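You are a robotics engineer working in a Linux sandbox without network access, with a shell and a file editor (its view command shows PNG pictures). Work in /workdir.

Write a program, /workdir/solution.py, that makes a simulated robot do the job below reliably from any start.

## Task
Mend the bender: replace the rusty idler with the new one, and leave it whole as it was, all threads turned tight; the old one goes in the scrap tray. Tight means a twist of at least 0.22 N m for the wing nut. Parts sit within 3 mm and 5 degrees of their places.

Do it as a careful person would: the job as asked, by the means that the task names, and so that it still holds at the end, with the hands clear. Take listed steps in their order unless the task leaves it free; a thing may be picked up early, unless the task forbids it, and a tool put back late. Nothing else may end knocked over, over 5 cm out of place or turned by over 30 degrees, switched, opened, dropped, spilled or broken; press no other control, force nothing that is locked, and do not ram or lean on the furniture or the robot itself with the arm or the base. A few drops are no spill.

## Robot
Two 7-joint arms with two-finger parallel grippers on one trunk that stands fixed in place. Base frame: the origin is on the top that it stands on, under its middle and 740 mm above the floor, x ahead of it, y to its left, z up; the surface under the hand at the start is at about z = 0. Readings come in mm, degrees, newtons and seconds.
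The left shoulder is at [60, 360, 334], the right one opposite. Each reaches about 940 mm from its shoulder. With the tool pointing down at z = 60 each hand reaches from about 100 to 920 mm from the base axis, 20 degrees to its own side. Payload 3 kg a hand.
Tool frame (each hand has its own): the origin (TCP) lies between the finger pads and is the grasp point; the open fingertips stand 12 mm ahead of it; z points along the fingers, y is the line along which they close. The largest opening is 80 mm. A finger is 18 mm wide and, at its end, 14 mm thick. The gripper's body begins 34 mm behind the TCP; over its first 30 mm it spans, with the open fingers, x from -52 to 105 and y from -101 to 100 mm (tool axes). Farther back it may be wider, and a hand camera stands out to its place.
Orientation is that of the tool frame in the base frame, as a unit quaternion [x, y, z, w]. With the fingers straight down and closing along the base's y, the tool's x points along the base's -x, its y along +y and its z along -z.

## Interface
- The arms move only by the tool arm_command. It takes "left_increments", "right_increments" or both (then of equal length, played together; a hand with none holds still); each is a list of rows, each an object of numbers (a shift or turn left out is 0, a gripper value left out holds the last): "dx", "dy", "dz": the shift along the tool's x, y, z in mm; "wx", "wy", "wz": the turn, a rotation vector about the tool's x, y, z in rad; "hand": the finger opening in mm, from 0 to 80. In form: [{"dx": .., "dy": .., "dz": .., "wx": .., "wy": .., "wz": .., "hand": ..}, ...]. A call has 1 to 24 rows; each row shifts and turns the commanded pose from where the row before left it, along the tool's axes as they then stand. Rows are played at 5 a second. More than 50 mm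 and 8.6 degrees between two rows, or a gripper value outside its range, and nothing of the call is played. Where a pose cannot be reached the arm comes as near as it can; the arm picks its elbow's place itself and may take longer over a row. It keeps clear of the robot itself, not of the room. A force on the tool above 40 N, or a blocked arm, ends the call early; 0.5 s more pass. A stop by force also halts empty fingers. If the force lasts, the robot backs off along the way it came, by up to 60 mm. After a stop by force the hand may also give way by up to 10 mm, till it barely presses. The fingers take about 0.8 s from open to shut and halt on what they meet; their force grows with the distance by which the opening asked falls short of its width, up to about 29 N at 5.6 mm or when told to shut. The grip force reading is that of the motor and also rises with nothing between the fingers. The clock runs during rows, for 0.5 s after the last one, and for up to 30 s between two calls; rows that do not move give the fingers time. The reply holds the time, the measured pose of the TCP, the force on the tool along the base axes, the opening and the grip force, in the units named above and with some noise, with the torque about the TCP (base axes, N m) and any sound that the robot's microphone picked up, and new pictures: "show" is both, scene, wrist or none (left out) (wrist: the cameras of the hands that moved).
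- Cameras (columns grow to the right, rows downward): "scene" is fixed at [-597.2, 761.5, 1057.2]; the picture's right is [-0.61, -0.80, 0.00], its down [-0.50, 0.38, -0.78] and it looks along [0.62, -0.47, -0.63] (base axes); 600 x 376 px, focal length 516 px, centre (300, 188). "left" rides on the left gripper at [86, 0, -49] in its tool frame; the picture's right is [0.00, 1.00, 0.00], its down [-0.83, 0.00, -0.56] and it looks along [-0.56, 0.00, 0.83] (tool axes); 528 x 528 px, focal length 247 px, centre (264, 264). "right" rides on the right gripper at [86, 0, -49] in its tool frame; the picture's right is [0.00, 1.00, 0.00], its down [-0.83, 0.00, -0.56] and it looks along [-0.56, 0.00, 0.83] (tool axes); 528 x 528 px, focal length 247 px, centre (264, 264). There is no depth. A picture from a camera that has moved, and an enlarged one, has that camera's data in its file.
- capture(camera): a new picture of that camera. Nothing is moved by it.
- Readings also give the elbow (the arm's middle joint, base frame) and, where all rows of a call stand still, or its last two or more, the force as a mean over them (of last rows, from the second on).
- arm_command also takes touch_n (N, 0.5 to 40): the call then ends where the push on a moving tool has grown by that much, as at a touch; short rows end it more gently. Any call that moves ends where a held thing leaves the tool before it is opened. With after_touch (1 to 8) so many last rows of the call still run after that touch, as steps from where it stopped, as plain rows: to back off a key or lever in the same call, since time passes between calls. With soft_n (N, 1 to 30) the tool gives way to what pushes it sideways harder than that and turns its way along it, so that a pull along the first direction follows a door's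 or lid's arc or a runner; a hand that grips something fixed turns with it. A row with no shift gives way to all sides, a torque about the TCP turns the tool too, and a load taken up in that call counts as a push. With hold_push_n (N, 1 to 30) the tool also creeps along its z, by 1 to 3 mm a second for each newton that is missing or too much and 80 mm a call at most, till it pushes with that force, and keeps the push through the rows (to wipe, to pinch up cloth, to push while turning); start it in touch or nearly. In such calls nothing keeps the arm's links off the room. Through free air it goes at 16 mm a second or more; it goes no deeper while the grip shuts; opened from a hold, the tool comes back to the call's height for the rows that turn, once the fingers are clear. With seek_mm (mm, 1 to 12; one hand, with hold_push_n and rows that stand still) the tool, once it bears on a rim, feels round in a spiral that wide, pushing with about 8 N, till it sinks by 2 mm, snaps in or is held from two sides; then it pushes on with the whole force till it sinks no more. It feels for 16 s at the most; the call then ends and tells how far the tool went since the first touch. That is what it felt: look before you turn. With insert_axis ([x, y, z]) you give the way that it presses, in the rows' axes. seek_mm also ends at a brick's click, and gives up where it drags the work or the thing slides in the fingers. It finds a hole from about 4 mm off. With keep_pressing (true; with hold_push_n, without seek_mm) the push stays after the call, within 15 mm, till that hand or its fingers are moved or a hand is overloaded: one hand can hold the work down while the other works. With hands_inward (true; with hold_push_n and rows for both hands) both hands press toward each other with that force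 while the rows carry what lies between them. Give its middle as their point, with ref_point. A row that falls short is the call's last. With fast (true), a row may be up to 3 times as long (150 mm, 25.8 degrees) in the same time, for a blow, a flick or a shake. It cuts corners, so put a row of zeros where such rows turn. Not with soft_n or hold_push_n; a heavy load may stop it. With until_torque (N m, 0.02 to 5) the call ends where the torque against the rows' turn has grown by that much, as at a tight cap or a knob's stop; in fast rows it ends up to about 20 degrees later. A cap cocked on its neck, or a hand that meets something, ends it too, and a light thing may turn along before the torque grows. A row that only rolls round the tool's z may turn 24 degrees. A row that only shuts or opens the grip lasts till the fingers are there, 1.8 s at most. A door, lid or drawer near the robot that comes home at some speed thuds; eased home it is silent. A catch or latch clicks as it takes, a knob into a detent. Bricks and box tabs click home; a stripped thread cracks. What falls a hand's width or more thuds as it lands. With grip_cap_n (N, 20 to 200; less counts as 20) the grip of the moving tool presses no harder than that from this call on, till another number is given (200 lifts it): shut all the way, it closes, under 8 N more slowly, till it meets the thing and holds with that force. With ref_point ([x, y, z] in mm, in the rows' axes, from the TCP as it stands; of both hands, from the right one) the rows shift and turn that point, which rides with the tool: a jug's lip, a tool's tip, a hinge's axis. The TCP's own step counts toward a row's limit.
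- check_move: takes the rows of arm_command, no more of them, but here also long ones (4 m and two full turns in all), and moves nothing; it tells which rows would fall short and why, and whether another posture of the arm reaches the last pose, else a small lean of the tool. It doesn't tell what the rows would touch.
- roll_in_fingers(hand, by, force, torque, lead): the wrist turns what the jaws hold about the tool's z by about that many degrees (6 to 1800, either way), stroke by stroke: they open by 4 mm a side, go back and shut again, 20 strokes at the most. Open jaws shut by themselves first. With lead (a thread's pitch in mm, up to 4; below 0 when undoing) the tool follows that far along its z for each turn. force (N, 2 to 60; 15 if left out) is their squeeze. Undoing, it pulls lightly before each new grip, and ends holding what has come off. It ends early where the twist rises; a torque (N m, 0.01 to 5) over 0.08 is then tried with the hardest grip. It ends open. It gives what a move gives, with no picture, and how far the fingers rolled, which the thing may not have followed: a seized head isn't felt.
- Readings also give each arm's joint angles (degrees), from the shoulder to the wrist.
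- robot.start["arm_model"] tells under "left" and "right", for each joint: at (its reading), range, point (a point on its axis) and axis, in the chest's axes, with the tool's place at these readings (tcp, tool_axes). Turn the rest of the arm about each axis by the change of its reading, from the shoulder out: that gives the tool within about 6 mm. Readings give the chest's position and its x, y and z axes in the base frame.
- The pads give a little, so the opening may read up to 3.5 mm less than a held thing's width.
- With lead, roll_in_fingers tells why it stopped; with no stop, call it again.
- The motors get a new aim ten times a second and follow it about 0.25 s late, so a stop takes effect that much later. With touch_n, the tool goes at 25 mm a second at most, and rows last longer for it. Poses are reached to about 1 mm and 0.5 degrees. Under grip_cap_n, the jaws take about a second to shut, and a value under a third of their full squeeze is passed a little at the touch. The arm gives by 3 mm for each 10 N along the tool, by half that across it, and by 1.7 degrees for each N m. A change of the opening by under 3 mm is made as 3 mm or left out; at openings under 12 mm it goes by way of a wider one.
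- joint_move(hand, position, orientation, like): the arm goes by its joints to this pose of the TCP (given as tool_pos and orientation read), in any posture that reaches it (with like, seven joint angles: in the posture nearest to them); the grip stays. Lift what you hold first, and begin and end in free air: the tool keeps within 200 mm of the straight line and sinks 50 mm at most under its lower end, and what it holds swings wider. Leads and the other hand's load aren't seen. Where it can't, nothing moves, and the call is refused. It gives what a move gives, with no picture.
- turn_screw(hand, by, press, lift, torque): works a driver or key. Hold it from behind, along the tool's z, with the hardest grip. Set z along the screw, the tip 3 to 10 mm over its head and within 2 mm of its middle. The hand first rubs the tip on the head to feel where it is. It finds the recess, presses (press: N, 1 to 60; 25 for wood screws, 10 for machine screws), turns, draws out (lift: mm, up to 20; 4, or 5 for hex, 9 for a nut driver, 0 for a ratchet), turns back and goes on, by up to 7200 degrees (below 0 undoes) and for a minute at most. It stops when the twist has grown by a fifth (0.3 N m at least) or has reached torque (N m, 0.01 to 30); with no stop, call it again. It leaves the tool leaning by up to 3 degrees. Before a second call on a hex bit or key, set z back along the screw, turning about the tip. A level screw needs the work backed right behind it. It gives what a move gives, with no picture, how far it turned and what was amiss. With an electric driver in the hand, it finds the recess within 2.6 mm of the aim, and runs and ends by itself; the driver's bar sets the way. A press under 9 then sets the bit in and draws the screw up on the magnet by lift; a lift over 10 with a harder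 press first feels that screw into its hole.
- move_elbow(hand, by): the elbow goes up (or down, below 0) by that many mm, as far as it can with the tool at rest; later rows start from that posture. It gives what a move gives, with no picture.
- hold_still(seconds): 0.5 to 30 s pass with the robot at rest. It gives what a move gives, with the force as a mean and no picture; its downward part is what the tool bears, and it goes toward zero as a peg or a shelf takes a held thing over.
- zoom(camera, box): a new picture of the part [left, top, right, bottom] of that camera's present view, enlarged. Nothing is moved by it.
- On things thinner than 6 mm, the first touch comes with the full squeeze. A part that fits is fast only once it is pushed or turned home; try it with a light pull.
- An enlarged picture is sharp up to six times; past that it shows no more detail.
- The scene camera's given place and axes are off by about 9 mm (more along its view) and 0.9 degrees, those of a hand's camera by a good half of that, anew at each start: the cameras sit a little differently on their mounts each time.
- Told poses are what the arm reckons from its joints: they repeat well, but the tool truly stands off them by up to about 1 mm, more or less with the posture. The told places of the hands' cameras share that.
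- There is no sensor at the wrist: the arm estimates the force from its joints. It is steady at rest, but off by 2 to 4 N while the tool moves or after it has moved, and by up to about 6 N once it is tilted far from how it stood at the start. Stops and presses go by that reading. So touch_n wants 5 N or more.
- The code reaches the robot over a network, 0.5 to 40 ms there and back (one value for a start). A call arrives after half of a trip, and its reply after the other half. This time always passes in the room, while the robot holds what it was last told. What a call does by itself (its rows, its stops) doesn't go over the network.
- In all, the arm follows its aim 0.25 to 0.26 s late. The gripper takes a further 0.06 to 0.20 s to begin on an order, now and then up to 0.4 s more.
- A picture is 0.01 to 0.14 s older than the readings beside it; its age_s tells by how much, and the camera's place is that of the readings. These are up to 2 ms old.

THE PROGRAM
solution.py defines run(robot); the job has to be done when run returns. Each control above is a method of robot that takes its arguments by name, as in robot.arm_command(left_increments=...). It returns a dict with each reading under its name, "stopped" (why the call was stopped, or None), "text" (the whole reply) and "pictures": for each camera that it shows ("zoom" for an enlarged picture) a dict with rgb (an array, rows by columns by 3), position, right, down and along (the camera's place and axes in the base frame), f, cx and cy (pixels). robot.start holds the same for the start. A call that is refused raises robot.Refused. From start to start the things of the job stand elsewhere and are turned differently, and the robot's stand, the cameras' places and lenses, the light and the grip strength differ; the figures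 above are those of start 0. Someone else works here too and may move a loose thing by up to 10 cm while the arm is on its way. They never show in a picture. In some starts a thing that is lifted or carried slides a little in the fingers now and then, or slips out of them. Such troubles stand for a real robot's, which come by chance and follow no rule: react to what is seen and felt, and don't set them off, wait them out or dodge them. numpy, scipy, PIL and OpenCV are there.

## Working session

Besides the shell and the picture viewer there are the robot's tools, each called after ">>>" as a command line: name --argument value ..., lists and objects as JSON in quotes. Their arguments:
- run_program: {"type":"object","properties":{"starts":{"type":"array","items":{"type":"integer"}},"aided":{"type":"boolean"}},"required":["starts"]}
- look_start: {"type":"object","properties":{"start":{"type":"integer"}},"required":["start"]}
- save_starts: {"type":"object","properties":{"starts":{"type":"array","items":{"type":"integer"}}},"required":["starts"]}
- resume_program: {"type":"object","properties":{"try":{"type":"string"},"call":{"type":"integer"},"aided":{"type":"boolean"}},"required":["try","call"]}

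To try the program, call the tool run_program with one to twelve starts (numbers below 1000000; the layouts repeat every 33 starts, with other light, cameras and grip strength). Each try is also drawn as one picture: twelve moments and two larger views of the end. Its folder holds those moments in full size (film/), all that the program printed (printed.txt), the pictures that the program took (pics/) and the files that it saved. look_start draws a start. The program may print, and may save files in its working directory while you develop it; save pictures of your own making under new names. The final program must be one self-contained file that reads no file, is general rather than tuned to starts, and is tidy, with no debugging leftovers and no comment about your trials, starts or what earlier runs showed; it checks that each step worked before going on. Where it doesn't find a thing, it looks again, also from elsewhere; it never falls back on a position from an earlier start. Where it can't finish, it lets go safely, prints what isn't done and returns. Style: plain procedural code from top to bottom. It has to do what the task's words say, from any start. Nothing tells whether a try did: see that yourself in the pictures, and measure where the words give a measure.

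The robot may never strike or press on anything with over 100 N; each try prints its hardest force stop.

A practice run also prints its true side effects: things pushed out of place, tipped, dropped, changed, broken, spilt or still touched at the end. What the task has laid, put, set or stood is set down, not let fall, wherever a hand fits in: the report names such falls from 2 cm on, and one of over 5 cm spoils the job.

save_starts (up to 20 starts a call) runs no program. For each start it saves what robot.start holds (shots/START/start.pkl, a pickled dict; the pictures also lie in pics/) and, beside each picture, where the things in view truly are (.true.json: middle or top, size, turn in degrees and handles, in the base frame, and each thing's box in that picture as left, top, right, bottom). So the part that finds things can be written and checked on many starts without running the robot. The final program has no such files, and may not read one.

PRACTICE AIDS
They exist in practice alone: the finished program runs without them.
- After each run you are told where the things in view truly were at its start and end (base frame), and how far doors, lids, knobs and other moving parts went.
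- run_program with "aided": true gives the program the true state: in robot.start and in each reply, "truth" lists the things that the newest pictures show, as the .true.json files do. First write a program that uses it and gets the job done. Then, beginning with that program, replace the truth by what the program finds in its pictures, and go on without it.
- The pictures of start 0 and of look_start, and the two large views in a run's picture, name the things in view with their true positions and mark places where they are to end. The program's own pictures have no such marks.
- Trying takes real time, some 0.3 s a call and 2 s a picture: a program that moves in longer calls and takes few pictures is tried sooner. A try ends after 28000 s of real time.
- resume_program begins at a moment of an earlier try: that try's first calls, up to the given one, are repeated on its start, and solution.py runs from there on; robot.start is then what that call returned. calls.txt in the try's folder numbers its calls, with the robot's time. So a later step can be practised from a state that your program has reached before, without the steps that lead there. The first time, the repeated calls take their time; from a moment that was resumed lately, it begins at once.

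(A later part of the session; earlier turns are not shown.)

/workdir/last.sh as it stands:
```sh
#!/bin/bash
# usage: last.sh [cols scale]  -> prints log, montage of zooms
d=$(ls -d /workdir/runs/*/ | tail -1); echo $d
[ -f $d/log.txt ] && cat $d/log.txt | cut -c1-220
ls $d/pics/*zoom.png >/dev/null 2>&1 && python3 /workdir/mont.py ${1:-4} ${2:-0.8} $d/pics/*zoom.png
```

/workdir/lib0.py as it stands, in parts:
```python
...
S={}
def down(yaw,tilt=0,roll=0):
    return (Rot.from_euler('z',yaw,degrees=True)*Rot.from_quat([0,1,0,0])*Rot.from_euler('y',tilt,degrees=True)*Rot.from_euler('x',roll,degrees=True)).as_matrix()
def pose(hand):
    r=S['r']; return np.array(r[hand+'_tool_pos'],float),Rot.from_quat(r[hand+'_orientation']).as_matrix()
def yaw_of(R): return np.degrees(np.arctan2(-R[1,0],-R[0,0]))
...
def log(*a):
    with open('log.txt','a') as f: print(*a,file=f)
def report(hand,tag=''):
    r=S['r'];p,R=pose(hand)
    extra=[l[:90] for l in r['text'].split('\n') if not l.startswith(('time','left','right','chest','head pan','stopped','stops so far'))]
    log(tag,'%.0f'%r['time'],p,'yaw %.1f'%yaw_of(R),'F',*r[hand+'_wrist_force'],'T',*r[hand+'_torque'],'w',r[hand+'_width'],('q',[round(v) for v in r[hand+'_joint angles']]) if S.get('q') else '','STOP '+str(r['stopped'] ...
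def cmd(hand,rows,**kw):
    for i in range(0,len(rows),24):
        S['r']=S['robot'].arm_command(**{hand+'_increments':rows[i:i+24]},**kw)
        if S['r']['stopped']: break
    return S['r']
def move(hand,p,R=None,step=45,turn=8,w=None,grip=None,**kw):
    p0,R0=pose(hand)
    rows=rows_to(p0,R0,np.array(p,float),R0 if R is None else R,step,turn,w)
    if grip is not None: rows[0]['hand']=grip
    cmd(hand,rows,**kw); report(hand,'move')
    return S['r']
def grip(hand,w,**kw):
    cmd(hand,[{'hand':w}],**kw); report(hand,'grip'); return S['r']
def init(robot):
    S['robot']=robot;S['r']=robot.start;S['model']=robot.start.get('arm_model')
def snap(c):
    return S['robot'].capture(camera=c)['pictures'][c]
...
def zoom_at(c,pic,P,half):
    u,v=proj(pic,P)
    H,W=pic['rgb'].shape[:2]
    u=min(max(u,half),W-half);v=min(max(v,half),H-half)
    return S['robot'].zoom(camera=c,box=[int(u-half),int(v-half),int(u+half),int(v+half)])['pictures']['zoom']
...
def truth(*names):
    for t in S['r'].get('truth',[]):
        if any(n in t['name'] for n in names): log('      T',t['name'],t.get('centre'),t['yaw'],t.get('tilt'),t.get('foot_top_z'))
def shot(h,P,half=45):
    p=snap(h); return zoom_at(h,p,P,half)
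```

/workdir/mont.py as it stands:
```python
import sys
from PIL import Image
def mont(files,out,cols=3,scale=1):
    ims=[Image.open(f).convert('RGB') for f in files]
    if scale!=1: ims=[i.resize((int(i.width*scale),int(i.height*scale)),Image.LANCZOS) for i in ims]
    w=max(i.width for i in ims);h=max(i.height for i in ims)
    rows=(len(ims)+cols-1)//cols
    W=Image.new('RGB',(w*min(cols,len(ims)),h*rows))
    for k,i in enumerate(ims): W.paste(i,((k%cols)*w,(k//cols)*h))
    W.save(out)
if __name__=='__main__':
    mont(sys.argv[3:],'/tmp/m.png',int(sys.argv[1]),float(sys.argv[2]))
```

View /tmp/m.png

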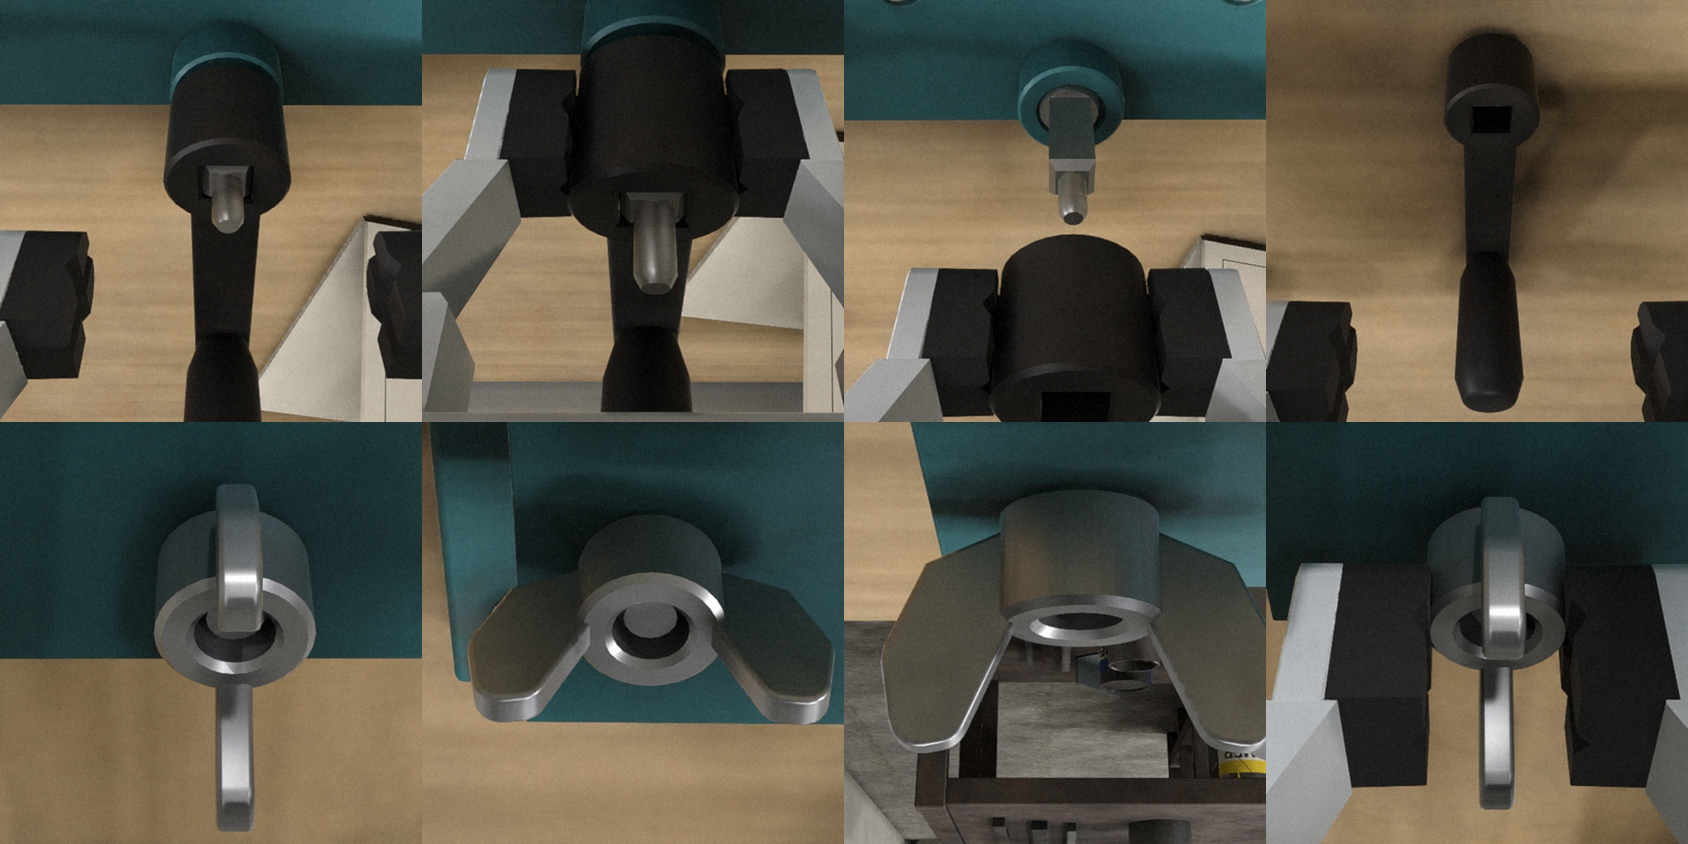

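```bash
cd /workdir; cat >> lib0.py <<'E'
def spin(h,deg,dz=0,step=20,**kw):
    n=int(np.ceil(abs(deg)/step))
    cmd(h,[{'wz':-np.radians(deg)/n,'dz':-dz/n}]*n,**kw);report(h,'spin%d'%deg)
E
cat > t.py <<'E'
def run(robot):
    init(robot); h='right'
    C=np.array([170,0,0.]);N=C+[0,92,0]
    grip(h,50)
    move(h,N+[0,0,68],down(90))
    grip(h,0)
    for i in range(10): spin(h,4)
    snap(h);truth('nut')
    spin(h,50)
    z=68
    for k in range(12):
        grip(h,52)
        p,R=pose(h)
        move(h,N+[0,0,z],down(0),w=np.array([0,0,np.radians(yaw_of(R)%360)]))
        grip(h,0)
        spin(h,180,0.6);z+=.6
        cmd(h,[{'dz':-1.5},{},{}]);report(h,'  pull')
        snap(h);truth('nut')
        cmd(h,[{'dz':1.5}])
        if k%2: shot(h,pose(h)[0],60)
E
cat lib0.py t.py > solution.py
```

```text
(no output)
```

>>> resume_program --try "010_start17" --call 50 --aided true

```text
start 17: the program ran to its end; ended at 208 s after 111 calls; force stops 0; side effects: rr nut0 is still touched; picture: runs/011_start17/film.png
truly, at the start (base frame, mm): idler middle [156.0, 42.0, 31.0], turned -90.0 degrees; idler middle [102.0, 223.0, 15.0], turned -9.0 degrees; top plate middle [172.0, 0.0, 57.0], turned -90.0 degrees; crank middle [225.0, 0.0, 100.0], turned 0.0 degrees; shaft cap middle [187.0, 0.0, 102.0], turned -90.0 degrees; rusty idler middle [156.0, -42.0, 31.0], turned -90.0 degrees; scrap tray top [210.0, -320.0, 4.0], turned -90.0 degrees; leaflet middle [458.0, 242.0, 133.0], turned -105.0 degrees; rolled hoop middle [490.0, -300.0, 10.0], turned -90.0 degrees; rolled hoop middle [510.0, -460.0, 10.0], turned -90.0 degrees
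truly, at the end (base frame, mm): idler middle [156.0, 42.0, 31.0], turned -90.0 degrees; idler middle [102.0, 223.0, 15.0], turned -9.0 degrees; drive roller middle [186.0, 0.0, 59.0], turned -90.0 degrees; top plate middle [172.0, 0.0, 57.0], turned -90.0 degrees; crank middle [321.0, -70.0, 30.0], turned 0.0 degrees; wing nut middle [170.0, 92.0, 73.0], turned 2.0 degrees; rusty idler middle [156.0, -42.0, 31.0], turned -90.0 degrees; scrap tray top [210.0, -320.0, 4.0], turned -90.0 degrees; leaflet middle [458.0, 242.0, 133.0], turned -105.0 degrees; scrap tray middle [210.0, -320.0, 15.0], turned -90.0 degrees
```

```bash
cd /workdir; ./last.sh 3 0.7| grep -v "^grip.*w 5" | grep -v ^move | grep -v "\-92.0"
```

```text
/workdir/runs/011_start17/
grip 58 [170.1  92.2  68.2] yaw 89.8 F 0.0 1.2 -2.1 T -0.05 -0.09 0.07 w 15.6   
spin4 58 [170.1  92.2  68.2] yaw 93.6 F -3.7 -0.7 0.1 T -0.07 -0.38 -0.05 w 15.6   
spin4 59 [170.2  92.2  68.3] yaw 98.0 F -1.0 0.7 1.0 T -0.05 -0.11 -0.01 w 15.6   
spin4 60 [170.2  92.2  68.3] yaw 101.7 F -0.8 0.8 -0.4 T -0.02 0.05 -0.04 w 15.6   
spin4 61 [170.2  92.2  68.3] yaw 105.8 F -1.0 0.9 -1.9 T -0.04 -0.12 0.06 w 15.6   
spin4 61 [170.2  92.2  68.3] yaw 109.8 F -2.2 -0.2 -1.6 T -0.06 -0.4 0.08 w 15.6   
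spin4 62 [170.2  92.2  68.3] yaw 113.9 F -2.2 0.5 -0.4 T 0.07 -0.21 0.04 w 15.6   
spin4 63 [170.2  92.2  68.3] yaw 117.7 F -1.8 -1.5 -0.3 T -0.38 -0.4 0.03 w 15.6   
spin4 64 [170.2  92.2  68.3] yaw 121.7 F -0.8 -3.5 0.5 T 0.02 -0.38 0.06 w 15.6   
spin4 64 [170.2  92.2  68.4] yaw 125.7 F -0.6 -2.4 0.1 T -0.07 -0.25 -0.05 w 15.6   
spin4 65 [170.2  92.2  68.4] yaw 129.6 F -0.7 -2.0 0.9 T -0.09 -0.33 0.04 w 15.6   
      T wing nut [170.0, 92.0, 65.0] -50.0 0 [53.0, 77.0]
spin50 66 [170.4  92.4  68.6] yaw -179.9 F 0.8 -1.8 -2.1 T -0.08 -0.22 0.1 w 15.6   
grip 73 [170.   92.4  67.9] yaw -0.2 F -1.5 0.6 -2.5 T 0.02 -0.21 0.06 w 15.6   
spin180 76 [170.2  92.4  68.6] yaw 179.8 F -1.9 -0.2 -2.0 T 0.02 -0.2 0.03 w 15.6   
  pull 77 [170.2  92.4  68.6] yaw 179.8 F -1.9 3.5 -10.6 T -0.12 -0.31 0.09 w 15.6   
      T wing nut [170.0, 92.0, 66.0] -180.0 0 [54.0, 77.0]
grip 85 [169.6  92.5  68.5] yaw -0.3 F -1.1 -2.9 -0.6 T 0.11 -0.12 0.01 w 15.6   
spin180 87 [170.6  92.5  69.2] yaw -179.8 F 0.5 0.3 -3.7 T -0.24 -0.28 -0.11 w 15.6   
  pull 88 [170.6  92.5  69.2] yaw -179.9 F 2.5 2.7 -7.3 T -0.26 -0.26 -0.13 w 15.6   
      T wing nut [170.0, 92.0, 66.0] 0.0 0 [55.0, 78.0]
grip 97 [170.   92.3  69.8] yaw -0.6 F -2.1 2.5 0.3 T -0.19 -0.26 0.03 w 15.6   
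spin180 99 [170.4  92.3  70.4] yaw 180.0 F -1.2 -1.9 -0.6 T 0.27 -0.27 -0.06 w 15.6   
  pull 100 [170.4  92.3  70.4] yaw 179.8 F -2.1 0.1 -7.7 T 0.25 -0.29 -0.01 w 15.6   
      T wing nut [170.0, 92.0, 67.0] -179.0 0 [55.0, 79.0]
grip 108 [170.3  92.3  70.6] yaw -0.5 F -3.0 0.6 -0.4 T -0.14 -0.36 0.02 w 15.6   
spin180 111 [170.   92.4  71.4] yaw 179.8 F -1.1 -0.3 -0.3 T -0.11 -0.13 0.0 w 15.6   
  pull 112 [170.   92.4  71.4] yaw 179.7 F -0.9 2.2 -8.9 T -0.08 -0.11 0.01 w 15.6   
      T wing nut [170.0, 92.0, 68.0] 1.0 0 [56.0, 79.0]
grip 120 [169.5  92.2  71.4] yaw 0.1 F -2.7 1.7 -2.3 T 0.01 -0.31 -0.12 w 15.6   
spin180 122 [170.5  92.5  72.4] yaw -179.8 F 1.5 0.3 -1.0 T -0.09 -0.28 -0.04 w 15.6   
  pull 124 [170.5  92.5  72.4] yaw -179.8 F 1.9 4.4 -8.9 T -0.04 -0.28 -0.03 w 15.6   
      T wing nut [170.0, 92.0, 68.0] -179.0 0 [56.0, 80.0]
grip 132 [170.   92.5  70.2] yaw -0.5 F -2.7 1.3 -1.0 T 0.11 -0.31 0.0 w 15.6   
spin180 134 [170.1  92.4  70.7] yaw 179.9 F -1.3 1.1 -0.3 T -0.18 -0.3 0.0 w 15.6   
  pull 135 [170.1  92.4  70.8] yaw 179.8 F -1.8 2.1 -6.9 T -0.17 -0.3 0.01 w 15.6   
      T wing nut [170.0, 92.0, 69.0] 1.0 0 [57.0, 81.0]
grip 145 [169.7  92.1  70.7] yaw 0.1 F -3.7 1.7 -1.4 T -0.16 -0.46 0.18 w 15.6   
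spin180 147 [170.6  92.3  71.6] yaw -179.8 F 3.3 2.8 0.4 T -0.12 -0.28 -0.04 w 15.6   
  pull 148 [170.6  92.3  71.6] yaw -179.7 F 1.6 5.2 -2.9 T -0.11 -0.26 -0.01 w 15.6   
      T wing nut [170.0, 92.0, 69.0] -179.0 0 [58.0, 81.0]
grip 157 [169.9  92.3  72.4] yaw -0.6 F -2.0 -1.2 -2.1 T 0.01 -0.29 -0.12 w 15.6   
spin180 160 [170.3  92.2  72.9] yaw 179.8 F -1.9 0.8 -1.5 T 0.02 -0.25 0.07 w 15.6   
  pull 161 [170.3  92.2  73. ] yaw 179.7 F -2.1 0.9 -4.4 T 0.01 -0.25 0.11 w 15.6   
      T wing nut [170.0, 92.0, 70.0] 1.0 0 [58.0, 82.0]
grip 169 [169.7  92.3  72.4] yaw -0.0 F 0.3 0.5 -1.8 T -0.17 -0.12 0.09 w 15.6   
spin180 171 [170.6  92.2  73.3] yaw 179.9 F -0.8 -1.8 -2.2 T 0.01 -0.43 -0.05 w 15.6   
  pull 172 [170.5  92.1  73.3] yaw -179.8 F 1.1 2.1 -6.2 T -0.09 -0.41 -0.04 w 15.6   
      T wing nut [170.0, 92.0, 71.0] -179.0 0 [59.0, 83.0]
grip 180 [170.   92.2  74.3] yaw 0.1 F -3.2 0.8 0.0 T -0.04 -0.39 -0.03 w 15.6   
spin180 183 [170.5  92.2  75.1] yaw -179.4 F 0.1 -1.6 -2.2 T -0.15 -0.27 0.12 w 15.6   
  pull 184 [170.5  92.2  75.2] yaw -179.4 F 0.5 -0.7 -5.3 T -0.12 -0.3 0.13 w 15.6   
      T wing nut [170.0, 92.0, 71.0] 2.0 0 [60.0, 83.0]
grip 192 [170.4  92.3  74.8] yaw -0.7 F -2.4 1.6 -0.8 T -0.13 -0.3 0.03 w 15.6   
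spin180 194 [170.   92.2  75.5] yaw 179.5 F -0.7 -1.2 -0.7 T -0.02 -0.33 0.13 w 15.6   
  pull 196 [169.9  92.3  75.5] yaw 179.2 F -1.2 0.1 -6.8 T -0.01 -0.32 0.11 w 15.6   
      T wing nut [170.0, 92.0, 72.0] -178.0 0 [60.0, 84.0]
grip 204 [169.5  92.4  75.8] yaw 0.2 F -2.7 -0.3 -2.7 T -0.08 -0.33 -0.04 w 15.6   
spin180 206 [170.2  92.4  76.4] yaw -179.5 F -1.0 -0.5 -1.2 T 0.05 -0.43 -0.01 w 15.6   
  pull 207 [170.5  92.5  77.7] yaw -179.8 F -2.8 -0.2 -2.3 T 0.1 -0.32 0.07 w 15.6   
      T wing nut [170.0, 92.0, 74.0] 2.0 0 [62.0, 86.0]
```

View /tmp/m.png

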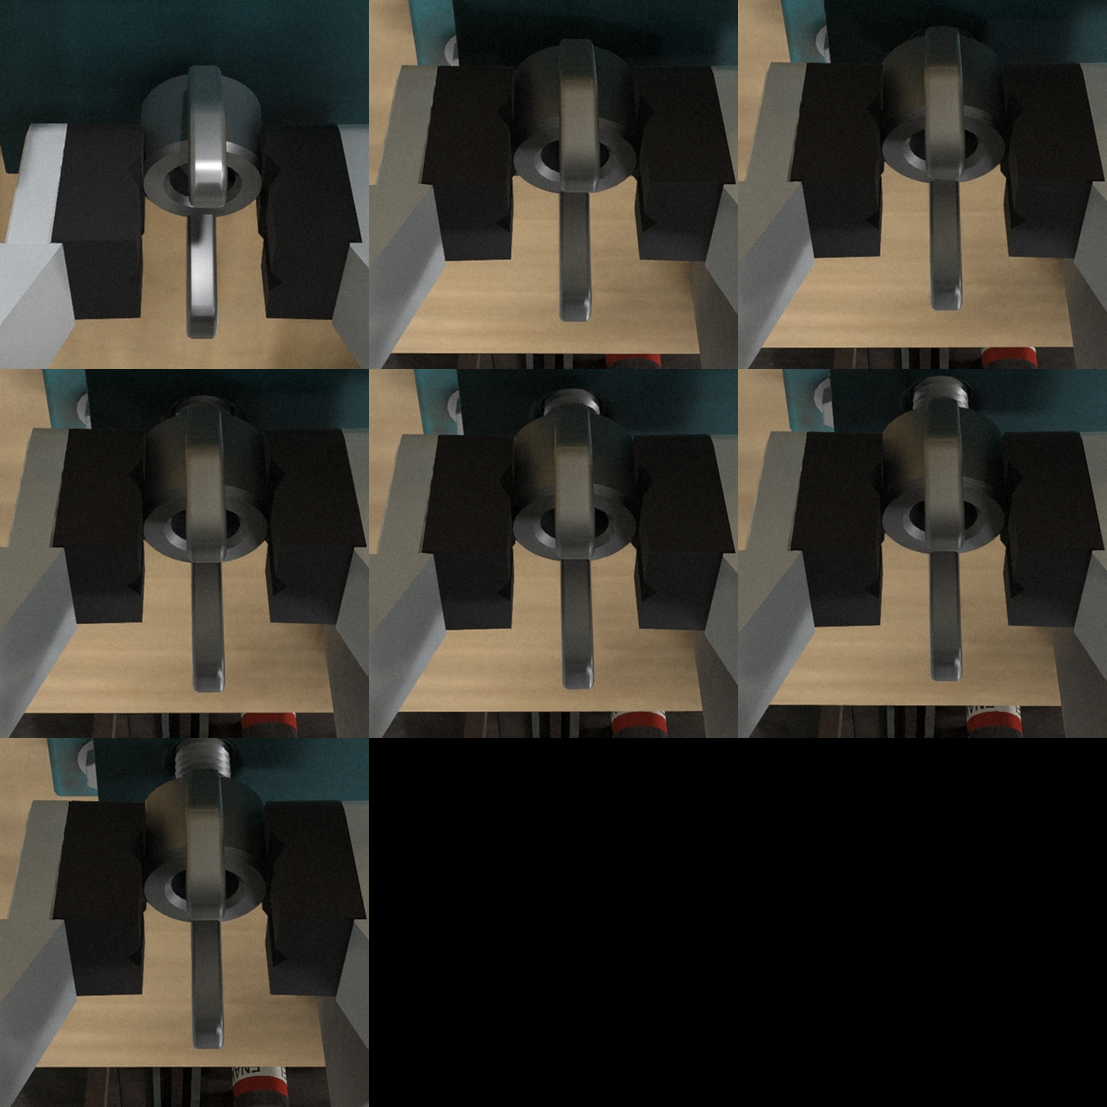

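```bash
cd /workdir
cat > t.py <<'E'
def run(robot):
    init(robot); h='right'
    C=np.array([170,0,0.]);N=C+[0,92,0]
    def tr():
        snap(h)
        for t in S['r'].get('truth',[]): pass
        r=robot.capture(camera=h)
        for t in r['truth']:
            if t['name']=='wing nut' and t['centre'][1]>0: log('      T',t['centre'],t['yaw'],t['tilt'],t['foot_top_z'])
    def tr():
        r=robot.capture(camera=h)
        for t in r['truth']:
            if t['name']=='wing nut' and t['centre'][1]>0: log('      T',t['centre'],t['yaw'],t['tilt'],t['foot_top_z'])
    grip(h,50);tr()
    grip(h,0)
    cmd(h,[{'dz':-5}]*3);report(h,'up');shot(h,N+[0,0,62],40);tr()
    move(h,N+[0,0,90],down(90))
    move(h,N+[0,0,70],touch_n=5);tr()
    for i in range(8):
        cmd(h,[{'wz':np.radians(15)}]*2,hold_push_n=4);report(h,'turn')
        cmd(h,[{'dz':-3.0},{},{}]);report(h,'  pull');tr()
        cmd(h,[{'dz':3.0}])
        if i==2:
            grip(h,52);tr();spin(h,180);grip(h,0)
E
cat lib0.py t.py > solution.py
```

```text
(no output)
```

>>> resume_program --try "011_start17" --call 111 --aided true

```text
start 17: the program ran to its end; ended at 173 s after 46 calls; force stops 0; side effects: rr nut0 is still touched; picture: runs/012_start17/film.png
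truly, at the start (base frame, mm): idler middle [156.0, 42.0, 31.0], turned -90.0 degrees; idler middle [102.0, 223.0, 15.0], turned -9.0 degrees; top plate middle [172.0, 0.0, 57.0], turned -90.0 degrees; crank middle [225.0, 0.0, 100.0], turned 0.0 degrees; shaft cap middle [187.0, 0.0, 102.0], turned -90.0 degrees; rusty idler middle [156.0, -42.0, 31.0], turned -90.0 degrees; scrap tray top [210.0, -320.0, 4.0], turned -90.0 degrees; leaflet middle [458.0, 242.0, 133.0], turned -105.0 degrees; rolled hoop middle [490.0, -300.0, 10.0], turned -90.0 degrees; rolled hoop middle [510.0, -460.0, 10.0], turned -90.0 degrees
truly, at the end (base frame, mm): idler middle [156.0, 42.0, 31.0], turned -90.0 degrees; idler middle [102.0, 223.0, 15.0], turned -9.0 degrees; drive roller middle [186.0, 0.0, 59.0], turned -90.0 degrees; top plate middle [172.0, 0.0, 57.0], turned -90.0 degrees; wing nut middle [170.0, 92.0, 68.0], turned 51.0 degrees; rusty idler middle [156.0, -42.0, 31.0], turned -90.0 degrees; scrap tray top [210.0, -320.0, 4.0], turned -90.0 degrees; leaflet middle [458.0, 242.0, 133.0], turned -105.0 degrees; scrap tray middle [210.0, -320.0, 15.0], turned -90.0 degrees
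```

```bash
cd /workdir; ./last.sh 3 1;  tail -1 $(ls -d /workdir/runs/*/ | tail -1)/calls.txt
```

```text
/workdir/runs/012_start17/
grip 139 [170.2  92.   71.8] yaw 179.7 F -2.2 -0.4 -1.8 T 0.0 -0.38 0.01 w 49.6   
      T [170.0, 92.0, 69.0] 1.0 0 [57.0, 81.0]
grip 140 [170.3  92.2  70.9] yaw 179.7 F -1.7 -0.6 0.3 T -0.06 -0.34 0.08 w 15.6   
up 142 [170.4  92.1  86. ] yaw 179.7 F -1.5 0.6 0.0 T -0.04 -0.17 0.11 w 0.0  STOP in row 3 (right hand): the held thing left the tool; the commanded  
      T [170.0, 92.0, 69.0] 0.0 0 [57.0, 81.0]
move 145 [170.4  92.5  90.4] yaw 89.6 F -3.0 -0.7 -0.9 T 0.03 -0.37 0.2 w 0.0   
move 146 [170.2  92.5  89.4] yaw 89.8 F -3.2 -1.0 -1.4 T 0.12 -0.31 0.12 w 0.0  STOP in row 1 (right hand): the force on the tool changed by as much as  
      T [170.0, 92.0, 69.0] -64.0 0 [57.0, 80.0]
turn 147 [170.2  92.6  88.8] yaw 59.7 F -3.3 -1.3 5.9 T -0.09 -0.31 0.03 w 0.0   
  pull 148 [170.1  92.4  89.2] yaw 59.8 F -3.2 0.3 -2.2 T 0.01 -0.34 0.01 w 0.0   
      T [170.0, 92.0, 69.0] -93.0 0 [57.0, 80.0]
turn 150 [170.3  92.7  88.7] yaw 29.9 F 0.2 0.4 4.8 T 0.06 -0.09 0.08 w 0.0   
  pull 151 [170.2  92.6  88.9] yaw 29.9 F -1.2 0.9 -2.2 T 0.01 -0.06 0.09 w 0.0   
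      T [170.0, 92.0, 68.0] -122.0 0 [57.0, 80.0]
turn 152 [170.2  92.7  88.6] yaw -0.3 F -4.7 0.5 4.3 T 0.0 -0.45 -0.01 w 0.0   
  pull 154 [170.2  92.5  89.2] yaw -0.0 F -1.7 0.3 -3.3 T 0.08 -0.19 0.01 w 0.0   
      T [170.0, 92.0, 68.0] -152.0 0 [57.0, 80.0]
grip 156 [170.   92.5  89. ] yaw -0.0 F -1.4 1.3 0.9 T -0.14 -0.14 0.09 w 52.4   
      T [170.0, 92.0, 68.0] -151.0 0 [57.0, 80.0]
spin180 158 [170.   91.7  87.2] yaw -179.7 F -2.9 1.6 1.2 T -0.27 -0.37 0.07 w 52.4   
grip 160 [170.1  91.8  87. ] yaw 179.9 F -1.3 0.8 -0.9 T -0.07 -0.07 -0.02 w 0.0   
turn 160 [170.4  92.7  85.6] yaw 149.7 F -1.8 -0.3 4.5 T 0.01 -0.21 0.06 w 0.0   
  pull 162 [170.1  92.6  86.6] yaw 150.0 F 0.8 0.4 -1.7 T 0.08 -0.17 0.15 w 0.0   
      T [170.0, 92.0, 68.0] 170.0 0 [56.0, 80.0]
turn 163 [170.2  92.5  85.4] yaw 119.9 F -0.2 0.0 6.1 T 0.04 -0.27 0.11 w 0.0   
  pull 164 [170.1  92.5  86.3] yaw 120.0 F -2.8 -0.2 -1.4 T 0.12 -0.33 0.16 w 0.0   
      T [170.0, 92.0, 68.0] 140.0 0 [56.0, 80.0]
turn 166 [170.5  92.5  85.4] yaw 89.7 F -2.5 0.4 4.5 T -0.18 -0.43 0.13 w 0.0   
  pull 167 [170.6  92.   86.5] yaw 89.8 F -2.2 0.6 -0.4 T 0.0 -0.46 0.11 w 0.0   
      T [170.0, 92.0, 68.0] 110.0 0 [56.0, 80.0]
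turn 169 [170.1  92.2  85.5] yaw 59.8 F -0.2 4.3 1.6 T -0.14 -0.15 0.13 w 0.0   
  pull 170 [169.8  92.2  86.9] yaw 60.0 F -1.6 1.7 -0.6 T -0.04 -0.29 -0.05 w 0.0   
      T [170.0, 92.0, 68.0] 80.0 0 [56.0, 80.0]
turn 171 [170.1  92.4  85.9] yaw 29.8 F -1.6 2.7 0.2 T -0.23 -0.25 0.04 w 0.0   
  pull 172 [170.1  92.5  87. ] yaw 29.9 F -0.6 3.2 -3.1 T -0.07 -0.41 -0.05 w 0.0   
      T [170.0, 92.0, 68.0] 51.0 0 [56.0, 80.0]
157 173.2 s arm_command
```

View /tmp/m.png

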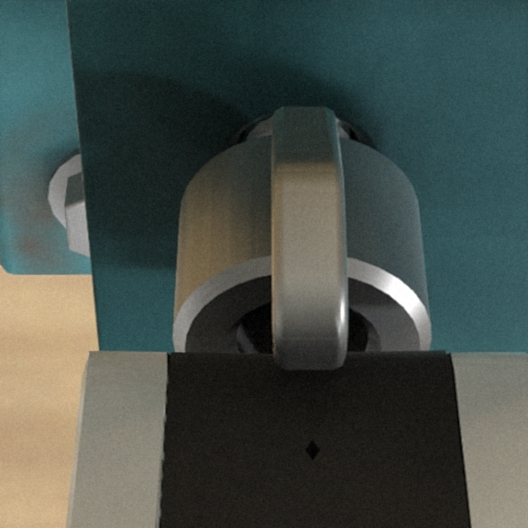

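>>> resume_program --try "011_start17" --call 161 --aided true

```text
start 17: the program ran to its end; ended at 243 s after 46 calls; force stops 0; side effects: rr nut0 is still touched; picture: runs/013_start17/film.png
truly, at the start (base frame, mm): idler middle [156.0, 42.0, 31.0], turned -90.0 degrees; idler middle [102.0, 223.0, 15.0], turned -9.0 degrees; top plate middle [172.0, 0.0, 57.0], turned -90.0 degrees; crank middle [225.0, 0.0, 100.0], turned 0.0 degrees; shaft cap middle [187.0, 0.0, 102.0], turned -90.0 degrees; rusty idler middle [156.0, -42.0, 31.0], turned -90.0 degrees; scrap tray top [210.0, -320.0, 4.0], turned -90.0 degrees; leaflet middle [458.0, 242.0, 133.0], turned -105.0 degrees; rolled hoop middle [490.0, -300.0, 10.0], turned -90.0 degrees; rolled hoop middle [510.0, -460.0, 10.0], turned -90.0 degrees
truly, at the end (base frame, mm): idler middle [156.0, 42.0, 31.0], turned -90.0 degrees; idler middle [102.0, 223.0, 15.0], turned -9.0 degrees; drive roller middle [186.0, 0.0, 59.0], turned -90.0 degrees; top plate middle [172.0, 0.0, 57.0], turned -90.0 degrees; wing nut middle [170.0, 92.0, 71.0], turned 32.0 degrees; rusty idler middle [156.0, -42.0, 31.0], turned -90.0 degrees; scrap tray top [210.0, -320.0, 4.0], turned -90.0 degrees; leaflet middle [458.0, 242.0, 133.0], turned -105.0 degrees; scrap tray middle [210.0, -320.0, 15.0], turned -90.0 degrees
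```

```bash
cd /workdir; ./last.sh 3 1;  tail -1 $(ls -d /workdir/runs/*/ | tail -1)/calls.txt
```

```text
/workdir/runs/013_start17/
grip 209 [170.4  92.3  76.7] yaw -179.8 F -2.8 0.4 -0.8 T 0.1 -0.24 0.14 w 49.6   
      T [170.0, 92.0, 72.0] 2.0 0 [61.0, 84.0]
grip 210 [170.4  92.3  76.6] yaw -179.8 F -2.7 0.4 -0.7 T 0.11 -0.24 0.14 w 15.6   
up 211 [169.5  92.2  91.5] yaw -179.8 F -3.6 1.2 -2.6 T -0.1 -0.57 0.02 w 15.6   
      T [169.0, 92.0, 87.0] 2.0 0 [75.0, 99.0]
move 214 [169.6  92.7  90.5] yaw 90.3 F -1.7 -0.1 -1.7 T 0.14 -0.19 0.02 w 15.6   
move 216 [170.1  91.8  76.7] yaw 89.8 F -1.9 1.2 -1.2 T -0.05 -0.33 0.07 w 15.6  STOP in row 1 (right hand): the force on the tool changed by as much as  
      T [170.0, 92.0, 72.0] -89.0 0 [61.0, 84.0]
turn 217 [169.8  91.9  76.5] yaw 59.7 F -2.6 -2.3 6.4 T -0.03 -0.28 0.04 w 15.6   
  pull 218 [169.8  91.9  76.6] yaw 59.8 F -1.9 0.8 -2.9 T -0.03 -0.32 -0.01 w 15.6   
      T [170.0, 92.0, 72.0] -119.0 0 [60.0, 84.0]
turn 219 [169.6  92.1  76.4] yaw 29.7 F -2.2 0.0 2.3 T -0.05 -0.28 0.1 w 15.6   
  pull 220 [169.6  92.1  76.4] yaw 29.9 F -1.5 2.2 -6.9 T -0.05 -0.31 0.05 w 15.6   
      T [170.0, 92.0, 72.0] -148.0 0 [60.0, 84.0]
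turn 222 [169.4  92.4  76. ] yaw -0.1 F -3.5 0.5 3.1 T 0.03 -0.23 0.08 w 15.6   
  pull 223 [169.4  92.4  76. ] yaw -0.1 F -2.5 3.2 -4.8 T 0.09 -0.22 0.02 w 15.6   
      T [170.0, 92.0, 72.0] -178.0 0 [60.0, 84.0]
grip 225 [170.2  91.5  75. ] yaw -0.1 F -0.9 1.0 2.1 T -0.1 -0.26 0.09 w 51.7   
      T [170.0, 92.0, 72.0] -178.0 0 [60.0, 84.0]
spin180 227 [169.7  91.6  74.8] yaw -179.7 F -3.0 -0.1 -1.0 T 0.05 -0.33 -0.12 w 51.7   
grip 229 [169.9  92.3  75. ] yaw -179.9 F -4.5 2.0 -1.7 T 0.17 -0.41 -0.14 w 15.6   
turn 230 [169.9  92.5  74.9] yaw 150.0 F -1.8 3.9 4.4 T -0.43 -0.02 -0.06 w 15.6   
  pull 231 [169.9  92.5  74.9] yaw 150.0 F -1.6 7.0 -4.4 T -0.39 -0.02 -0.07 w 15.6   
      T [170.0, 92.0, 72.0] 152.0 0 [60.0, 84.0]
turn 232 [170.1  92.5  74.8] yaw 119.9 F -1.6 5.2 -0.1 T -0.1 -0.32 -0.04 w 15.6   
  pull 234 [170.   92.4  74.9] yaw 120.0 F -0.5 8.1 -9.8 T -0.03 -0.35 0.0 w 15.6   
      T [170.0, 92.0, 72.0] 122.0 0 [60.0, 84.0]
turn 235 [170.1  92.5  74.8] yaw 90.0 F 0.0 -1.7 5.8 T -0.09 -0.26 0.03 w 15.6   
  pull 236 [170.1  92.5  74.8] yaw 90.0 F -1.1 -0.1 -1.6 T -0.11 -0.26 0.02 w 15.6   
      T [170.0, 92.0, 72.0] 92.0 0 [60.0, 83.0]
turn 238 [170.2  92.5  74.7] yaw 59.7 F -1.3 1.3 2.7 T -0.08 -0.28 0.07 w 15.6   
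  pull 239 [170.2  92.5  74.7] yaw 59.7 F -0.2 4.6 -2.1 T -0.02 -0.32 0.06 w 15.6   
      T [170.0, 92.0, 72.0] 62.0 0 [60.0, 83.0]
turn 241 [170.3  92.5  74.6] yaw 30.0 F -1.5 1.7 3.2 T -0.18 -0.52 0.12 w 15.6   
  pull 242 [170.2  92.4  74.6] yaw 30.0 F -0.6 5.0 -1.5 T -0.2 -0.5 0.15 w 15.6   
      T [170.0, 92.0, 71.0] 32.0 0 [60.0, 83.0]
207 242.5 s arm_command
```

View /tmp/m.png

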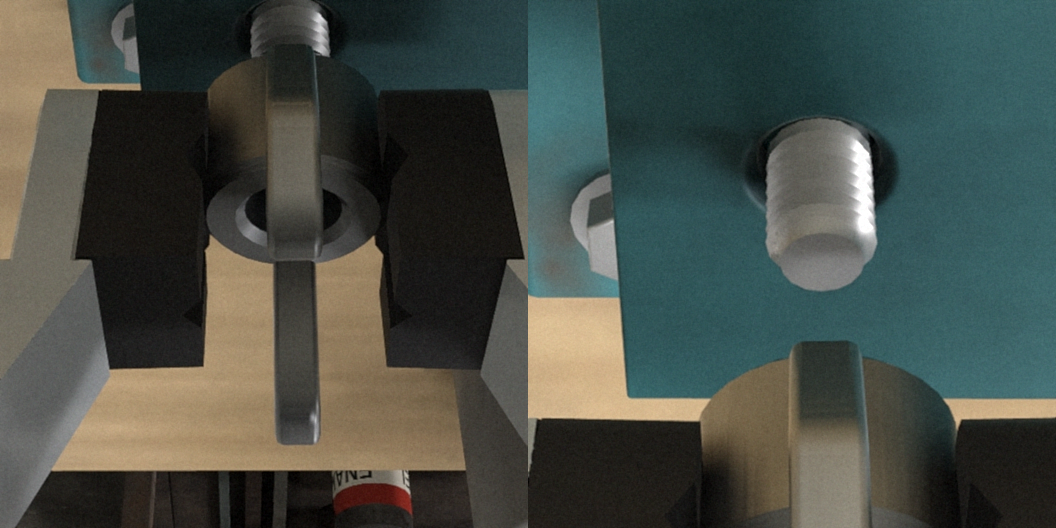

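```bash
cd /workdir; cat > t.py <<'E'
def run(robot):
    init(robot); h='right'
    C=np.array([170,0,0.]);N=C+[0,92,0]
    def tr():
        r=robot.capture(camera=h)
        for t in r['truth']:
            if t['name']=='wing nut' and t['centre'][1]>0: log('      T',t['centre'],t['yaw'],t['tilt'],t['foot_top_z'])
    for i in range(10):
        cmd(h,[{'hand':52}]+[{'wz':-np.radians(22.5)}]*8+[{},{'hand':0}]+[{'wz':np.radians(22.5),'dz':.625/8}]*8)
    report(h,'x');tr()
    cmd(h,[{'hand':52}]+[{'wz':-np.radians(22.5)}]*8+[{},{'hand':0}]+[{'wz':np.radians(20)}]*3)
    report(h,'x');tr()
    for i in range(20):
        cmd(h,[{'wz':np.radians(8)},{},{},{}]);report(h,'t')
        if i%2: tr()
    shot(h,pose(h)[0],60)
E
cat lib0.py t.py > solution.py
```

```text
(no output)
```

>>> resume_program --try "013_start17" --call 207 --aided true

```text
start 17: the program ran to its end; ended at 316 s after 45 calls; force stops 1, the hardest at 55 N; side effects: none; picture: runs/014_start17/film.png
truly, at the start (base frame, mm): idler middle [156.0, 42.0, 31.0], turned -90.0 degrees; idler middle [102.0, 223.0, 15.0], turned -9.0 degrees; top plate middle [172.0, 0.0, 57.0], turned -90.0 degrees; crank middle [225.0, 0.0, 100.0], turned 0.0 degrees; shaft cap middle [187.0, 0.0, 102.0], turned -90.0 degrees; rusty idler middle [156.0, -42.0, 31.0], turned -90.0 degrees; scrap tray top [210.0, -320.0, 4.0], turned -90.0 degrees; leaflet middle [458.0, 242.0, 133.0], turned -105.0 degrees; rolled hoop middle [490.0, -300.0, 10.0], turned -90.0 degrees; rolled hoop middle [510.0, -460.0, 10.0], turned -90.0 degrees
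truly, at the end (base frame, mm): idler middle [156.0, 42.0, 31.0], turned -90.0 degrees; idler middle [102.0, 223.0, 15.0], turned -9.0 degrees; drive roller middle [186.0, 0.0, 59.0], turned -92.0 degrees; top plate middle [172.0, 0.0, 57.0], turned -90.0 degrees; crank middle [321.0, -70.0, 30.0], turned 0.0 degrees; wing nut middle [170.0, 92.0, 67.0], turned -146.0 degrees; rusty idler middle [156.0, -42.0, 31.0], turned -90.0 degrees; scrap tray top [210.0, -320.0, 4.0], turned -90.0 degrees; leaflet middle [458.0, 242.0, 133.0], turned -105.0 degrees; scrap tray middle [210.0, -320.0, 15.0], turned -90.0 degrees
```

```bash
cd /workdir; ./last.sh 3 1;  tail -1 $(ls -d /workdir/runs/*/ | tail -1)/calls.txt
```

```text
/workdir/runs/014_start17/
x 289 [170.2  91.3  67.1] yaw -24.2 F -3.2 -0.7 -1.3 T 0.06 -0.36 -0.05 w 52.0   
      T [170.0, 92.0, 67.0] -146.0 0 [55.0, 79.0]
x 290 [170.3  91.3  67.1] yaw -24.2 F -3.2 -0.7 -1.3 T 0.06 -0.37 -0.05 w 52.0   
      T [170.0, 92.0, 67.0] -146.0 0 [55.0, 79.0]
t 291 [170.2  91.2  66.9] yaw -31.9 F -3.4 1.2 -2.5 T -0.06 -0.43 -0.05 w 52.0   
t 293 [170.2  91.2  66.8] yaw -40.0 F -1.6 -0.6 -2.8 T -0.01 -0.11 0.02 w 52.0   
      T [170.0, 92.0, 67.0] -146.0 0 [55.0, 79.0]
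t 294 [169.9  91.2  66.8] yaw -47.9 F -1.1 -0.2 -3.7 T 0.06 -0.13 -0.09 w 52.0   
t 295 [170.2  91.5  67.2] yaw -55.9 F -4.2 0.7 -1.9 T -0.13 -0.61 -0.06 w 52.0   
      T [170.0, 92.0, 67.0] -146.0 0 [55.0, 79.0]
t 297 [170.   91.5  67.2] yaw -64.0 F -0.4 1.6 -1.1 T -0.29 -0.19 -0.04 w 52.0   
t 298 [170.   91.4  67.1] yaw -71.8 F -1.3 1.1 -1.7 T -0.14 -0.19 0.06 w 52.0   
      T [170.0, 92.0, 67.0] -146.0 0 [55.0, 79.0]
t 299 [170.1  91.4  67. ] yaw -79.9 F -2.0 0.7 -1.5 T -0.13 -0.35 -0.02 w 52.0   
t 300 [170.3  91.4  67. ] yaw -87.9 F -1.2 -0.4 -1.0 T 0.09 -0.21 0.03 w 52.0   
      T [170.0, 92.0, 67.0] -146.0 0 [55.0, 79.0]
t 302 [170.   91.3  66.9] yaw -95.8 F -1.7 0.1 -2.6 T 0.01 -0.3 -0.04 w 52.0   
t 303 [170.1  91.3  66.8] yaw -103.9 F -1.5 -0.2 -2.0 T 0.13 -0.05 0.03 w 52.0   
      T [170.0, 92.0, 67.0] -146.0 0 [55.0, 79.0]
t 304 [170.1  91.3  66.8] yaw -111.8 F -2.8 0.8 -1.3 T -0.12 -0.37 -0.08 w 52.0   
t 306 [170.4  91.6  67.3] yaw -119.8 F -2.8 -0.2 -1.0 T 0.0 -0.45 -0.08 w 52.0   
      T [170.0, 92.0, 67.0] -146.0 0 [55.0, 79.0]
t 307 [170.5  91.6  67.2] yaw -127.8 F -0.3 0.0 -2.0 T 0.02 -0.12 0.03 w 52.0   
t 308 [170.4  91.6  67.2] yaw -136.0 F -0.8 0.0 -1.8 T -0.12 -0.3 0.09 w 52.0   
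      T [170.0, 92.0, 67.0] -146.0 0 [55.0, 79.0]
t 310 [170.5  91.5  67.1] yaw -143.9 F -2.8 0.8 -3.3 T -0.07 -0.24 -0.1 w 52.0   
t 311 [170.4  91.5  67.1] yaw -151.6 F -1.0 -0.6 -2.3 T 0.17 -0.17 0.0 w 52.0   
      T [170.0, 92.0, 67.0] -146.0 0 [55.0, 79.0]
t 312 [170.3  91.5  67.1] yaw -159.9 F -2.9 0.7 -0.9 T -0.06 -0.29 0.08 w 52.0   
t 314 [170.2  91.4  67. ] yaw -167.7 F -1.1 0.1 -3.2 T 0.06 -0.23 0.04 w 52.0   
      T [170.0, 92.0, 67.0] -146.0 0 [55.0, 79.0]
t 315 [170.3  91.4  67. ] yaw -175.8 F -1.0 1.3 -1.1 T -0.24 -0.04 -0.02 w 52.0   
t 316 [170.2  91.4  66.9] yaw 176.1 F -2.2 0.1 -2.1 T -0.07 -0.25 -0.11 w 52.0   
      T [170.0, 92.0, 67.0] -146.0 0 [55.0, 79.0]
252 316.4 s zoom
```

```bash
cd /workdir
sed -i "s/'dz':.625\/8/'dz':.35\/8/" t.py; cat lib0.py t.py > solution.py
```

```text
(no output)
```

>>> resume_program --try "013_start17" --call 207 --aided true

```text
start 17: the program ran to its end; ended at 330 s after 45 calls; force stops 0; side effects: rr nut0 is still touched; picture: runs/015_start17/film.png
truly, at the start (base frame, mm): idler middle [156.0, 42.0, 31.0], turned -90.0 degrees; idler middle [102.0, 223.0, 15.0], turned -9.0 degrees; top plate middle [172.0, 0.0, 57.0], turned -90.0 degrees; crank middle [225.0, 0.0, 100.0], turned 0.0 degrees; shaft cap middle [187.0, 0.0, 102.0], turned -90.0 degrees; rusty idler middle [156.0, -42.0, 31.0], turned -90.0 degrees; scrap tray top [210.0, -320.0, 4.0], turned -90.0 degrees; leaflet middle [458.0, 242.0, 133.0], turned -105.0 degrees; rolled hoop middle [490.0, -300.0, 10.0], turned -90.0 degrees; rolled hoop middle [510.0, -460.0, 10.0], turned -90.0 degrees
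truly, at the end (base frame, mm): idler middle [156.0, 42.0, 31.0], turned -90.0 degrees; idler middle [102.0, 223.0, 15.0], turned -9.0 degrees; drive roller middle [186.0, 0.0, 59.0], turned -90.0 degrees; top plate middle [172.0, 0.0, 57.0], turned -90.0 degrees; crank middle [321.0, -70.0, 30.0], turned 0.0 degrees; wing nut middle [170.0, 92.0, 65.0], turned -146.0 degrees; rusty idler middle [156.0, -42.0, 31.0], turned -90.0 degrees; scrap tray top [210.0, -320.0, 4.0], turned -90.0 degrees; leaflet middle [458.0, 242.0, 133.0], turned -105.0 degrees; scrap tray middle [210.0, -320.0, 15.0], turned -90.0 degrees
```

```bash
cd /workdir; ./last.sh 3 1;  tail -1 $(ls -d /workdir/runs/*/ | tail -1)/calls.txt
```

```text
/workdir/runs/015_start17/
x 298 [170.3  92.5  71.9] yaw 29.5 F -2.3 2.2 -2.1 T -0.04 -0.57 -0.09 w 15.3   
      T [170.0, 92.0, 65.0] 31.0 0 [53.0, 77.0]
x 303 [169.8  92.5  72.2] yaw 149.6 F -3.0 3.2 -1.0 T 0.05 -0.14 0.03 w 15.3   
      T [170.0, 92.0, 65.0] -29.0 0 [53.0, 77.0]
t 304 [169.8  92.6  72.2] yaw 141.8 F -5.5 4.3 -1.1 T -0.12 -0.29 -0.15 w 15.3   
t 306 [169.8  92.5  72.2] yaw 133.5 F -5.9 0.5 -1.3 T 0.17 -0.5 0.02 w 15.3   
      T [170.0, 92.0, 65.0] -45.0 0 [53.0, 77.0]
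t 307 [169.9  92.7  72.1] yaw 125.5 F -2.0 2.7 -1.5 T 0.12 -0.15 0.07 w 15.3   
t 308 [170.   92.6  72.1] yaw 117.7 F -1.0 5.5 -2.3 T 0.03 -0.22 -0.01 w 15.3   
      T [170.0, 92.0, 65.0] -61.0 0 [53.0, 77.0]
t 310 [170.1  92.6  72.1] yaw 109.5 F -3.5 5.5 -2.7 T 0.0 -0.23 -0.08 w 15.3   
t 311 [170.   92.7  72.1] yaw 101.4 F -1.3 3.9 -3.5 T 0.33 -0.19 -0.06 w 15.3   
      T [170.0, 92.0, 65.0] -77.0 0 [53.0, 77.0]
t 312 [170.1  92.6  72.1] yaw 93.8 F -3.0 5.8 -1.2 T -0.05 -0.47 0.06 w 15.3   
t 314 [170.1  92.3  72.1] yaw 85.5 F -2.3 4.7 -3.1 T -0.04 -0.41 0.11 w 15.3   
      T [170.0, 92.0, 65.0] -91.0 0 [53.0, 77.0]
t 315 [170.1  92.1  72.1] yaw 78.1 F -0.9 0.5 -1.6 T -0.09 -0.3 0.04 w 15.6   
t 316 [170.   92.1  72. ] yaw 70.0 F -1.3 0.6 -0.8 T -0.09 -0.27 0.0 w 15.6   
      T [170.0, 92.0, 65.0] -94.0 0 [53.0, 77.0]
t 318 [170.1  92.3  72. ] yaw 61.8 F -1.4 -0.4 -2.8 T 0.18 -0.07 0.05 w 15.6   
t 319 [170.1  92.2  72. ] yaw 53.9 F -1.7 -1.6 2.2 T 0.1 -0.17 0.17 w 15.6   
      T [170.0, 92.0, 65.0] -94.0 0 [53.0, 77.0]
t 320 [170.1  92.2  72. ] yaw 46.2 F -0.5 1.7 -0.6 T 0.09 -0.16 0.44 w 15.6   
t 322 [170.1  92.3  72. ] yaw 38.8 F -2.6 -1.1 -0.2 T 0.58 -0.44 0.31 w 16.0   
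      T [170.0, 92.0, 65.0] -107.0 0 [53.0, 77.0]
t 323 [170.1  92.3  71.9] yaw 30.9 F -2.1 2.6 0.1 T 0.14 -0.53 0.61 w 16.0   
t 324 [170.1  92.3  71.9] yaw 23.3 F -1.4 -0.9 1.7 T -0.34 -0.07 0.7 w 16.3   
      T [170.0, 92.0, 65.0] -122.0 0 [53.0, 77.0]
t 326 [170.   92.3  71.9] yaw 15.3 F -0.5 -0.2 2.2 T -0.34 0.05 1.02 w 16.3   
t 327 [170.   92.3  71.9] yaw 7.8 F -1.7 -0.6 -1.3 T 0.25 -0.5 1.17 w 16.7   
      T [170.0, 92.0, 65.0] -136.0 0 [53.0, 77.0]
t 328 [170.   92.3  71.9] yaw -0.1 F -1.2 -0.1 -2.0 T 0.21 -0.66 1.12 w 17.0   
t 330 [169.9  92.2  71.9] yaw -7.8 F -1.1 1.4 -2.2 T 0.14 -0.65 1.46 w 19.4   
      T [170.0, 92.0, 65.0] -146.0 0 [53.0, 77.0]
252 329.6 s zoom
```

```bash
cd /workdir
cat > t.py <<'E'
def run(robot):
    init(robot); h='right'
    C=np.array([170,0,0.])
    grip(h,50)
    for i in range(4): spin(h,22.5,step=24)
    move(h,C+[0,92,200])
    move(h,C+[120,0,300],down(90))
    move('left',[330,400,420],down(0))
    # the left camera looks at the right hand
    move('left',[330,330,400],down(-90,40))
    p=snap('left');zoom_at('left',p,[290,0,360],110)
    move(h,C+[120,0,300],down(0))
    p=snap('left');zoom_at('left',p,[290,0,360],110)
    move(h,C+[120,0,300],down(135,30))
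    p=snap('left');zoom_at('left',p,[290,0,360],110)
    p=snap('left');zoom_at('left',p,[0,0,200],130)
E
cat lib0.py t.py > solution.py
```

```text
(no output)
```

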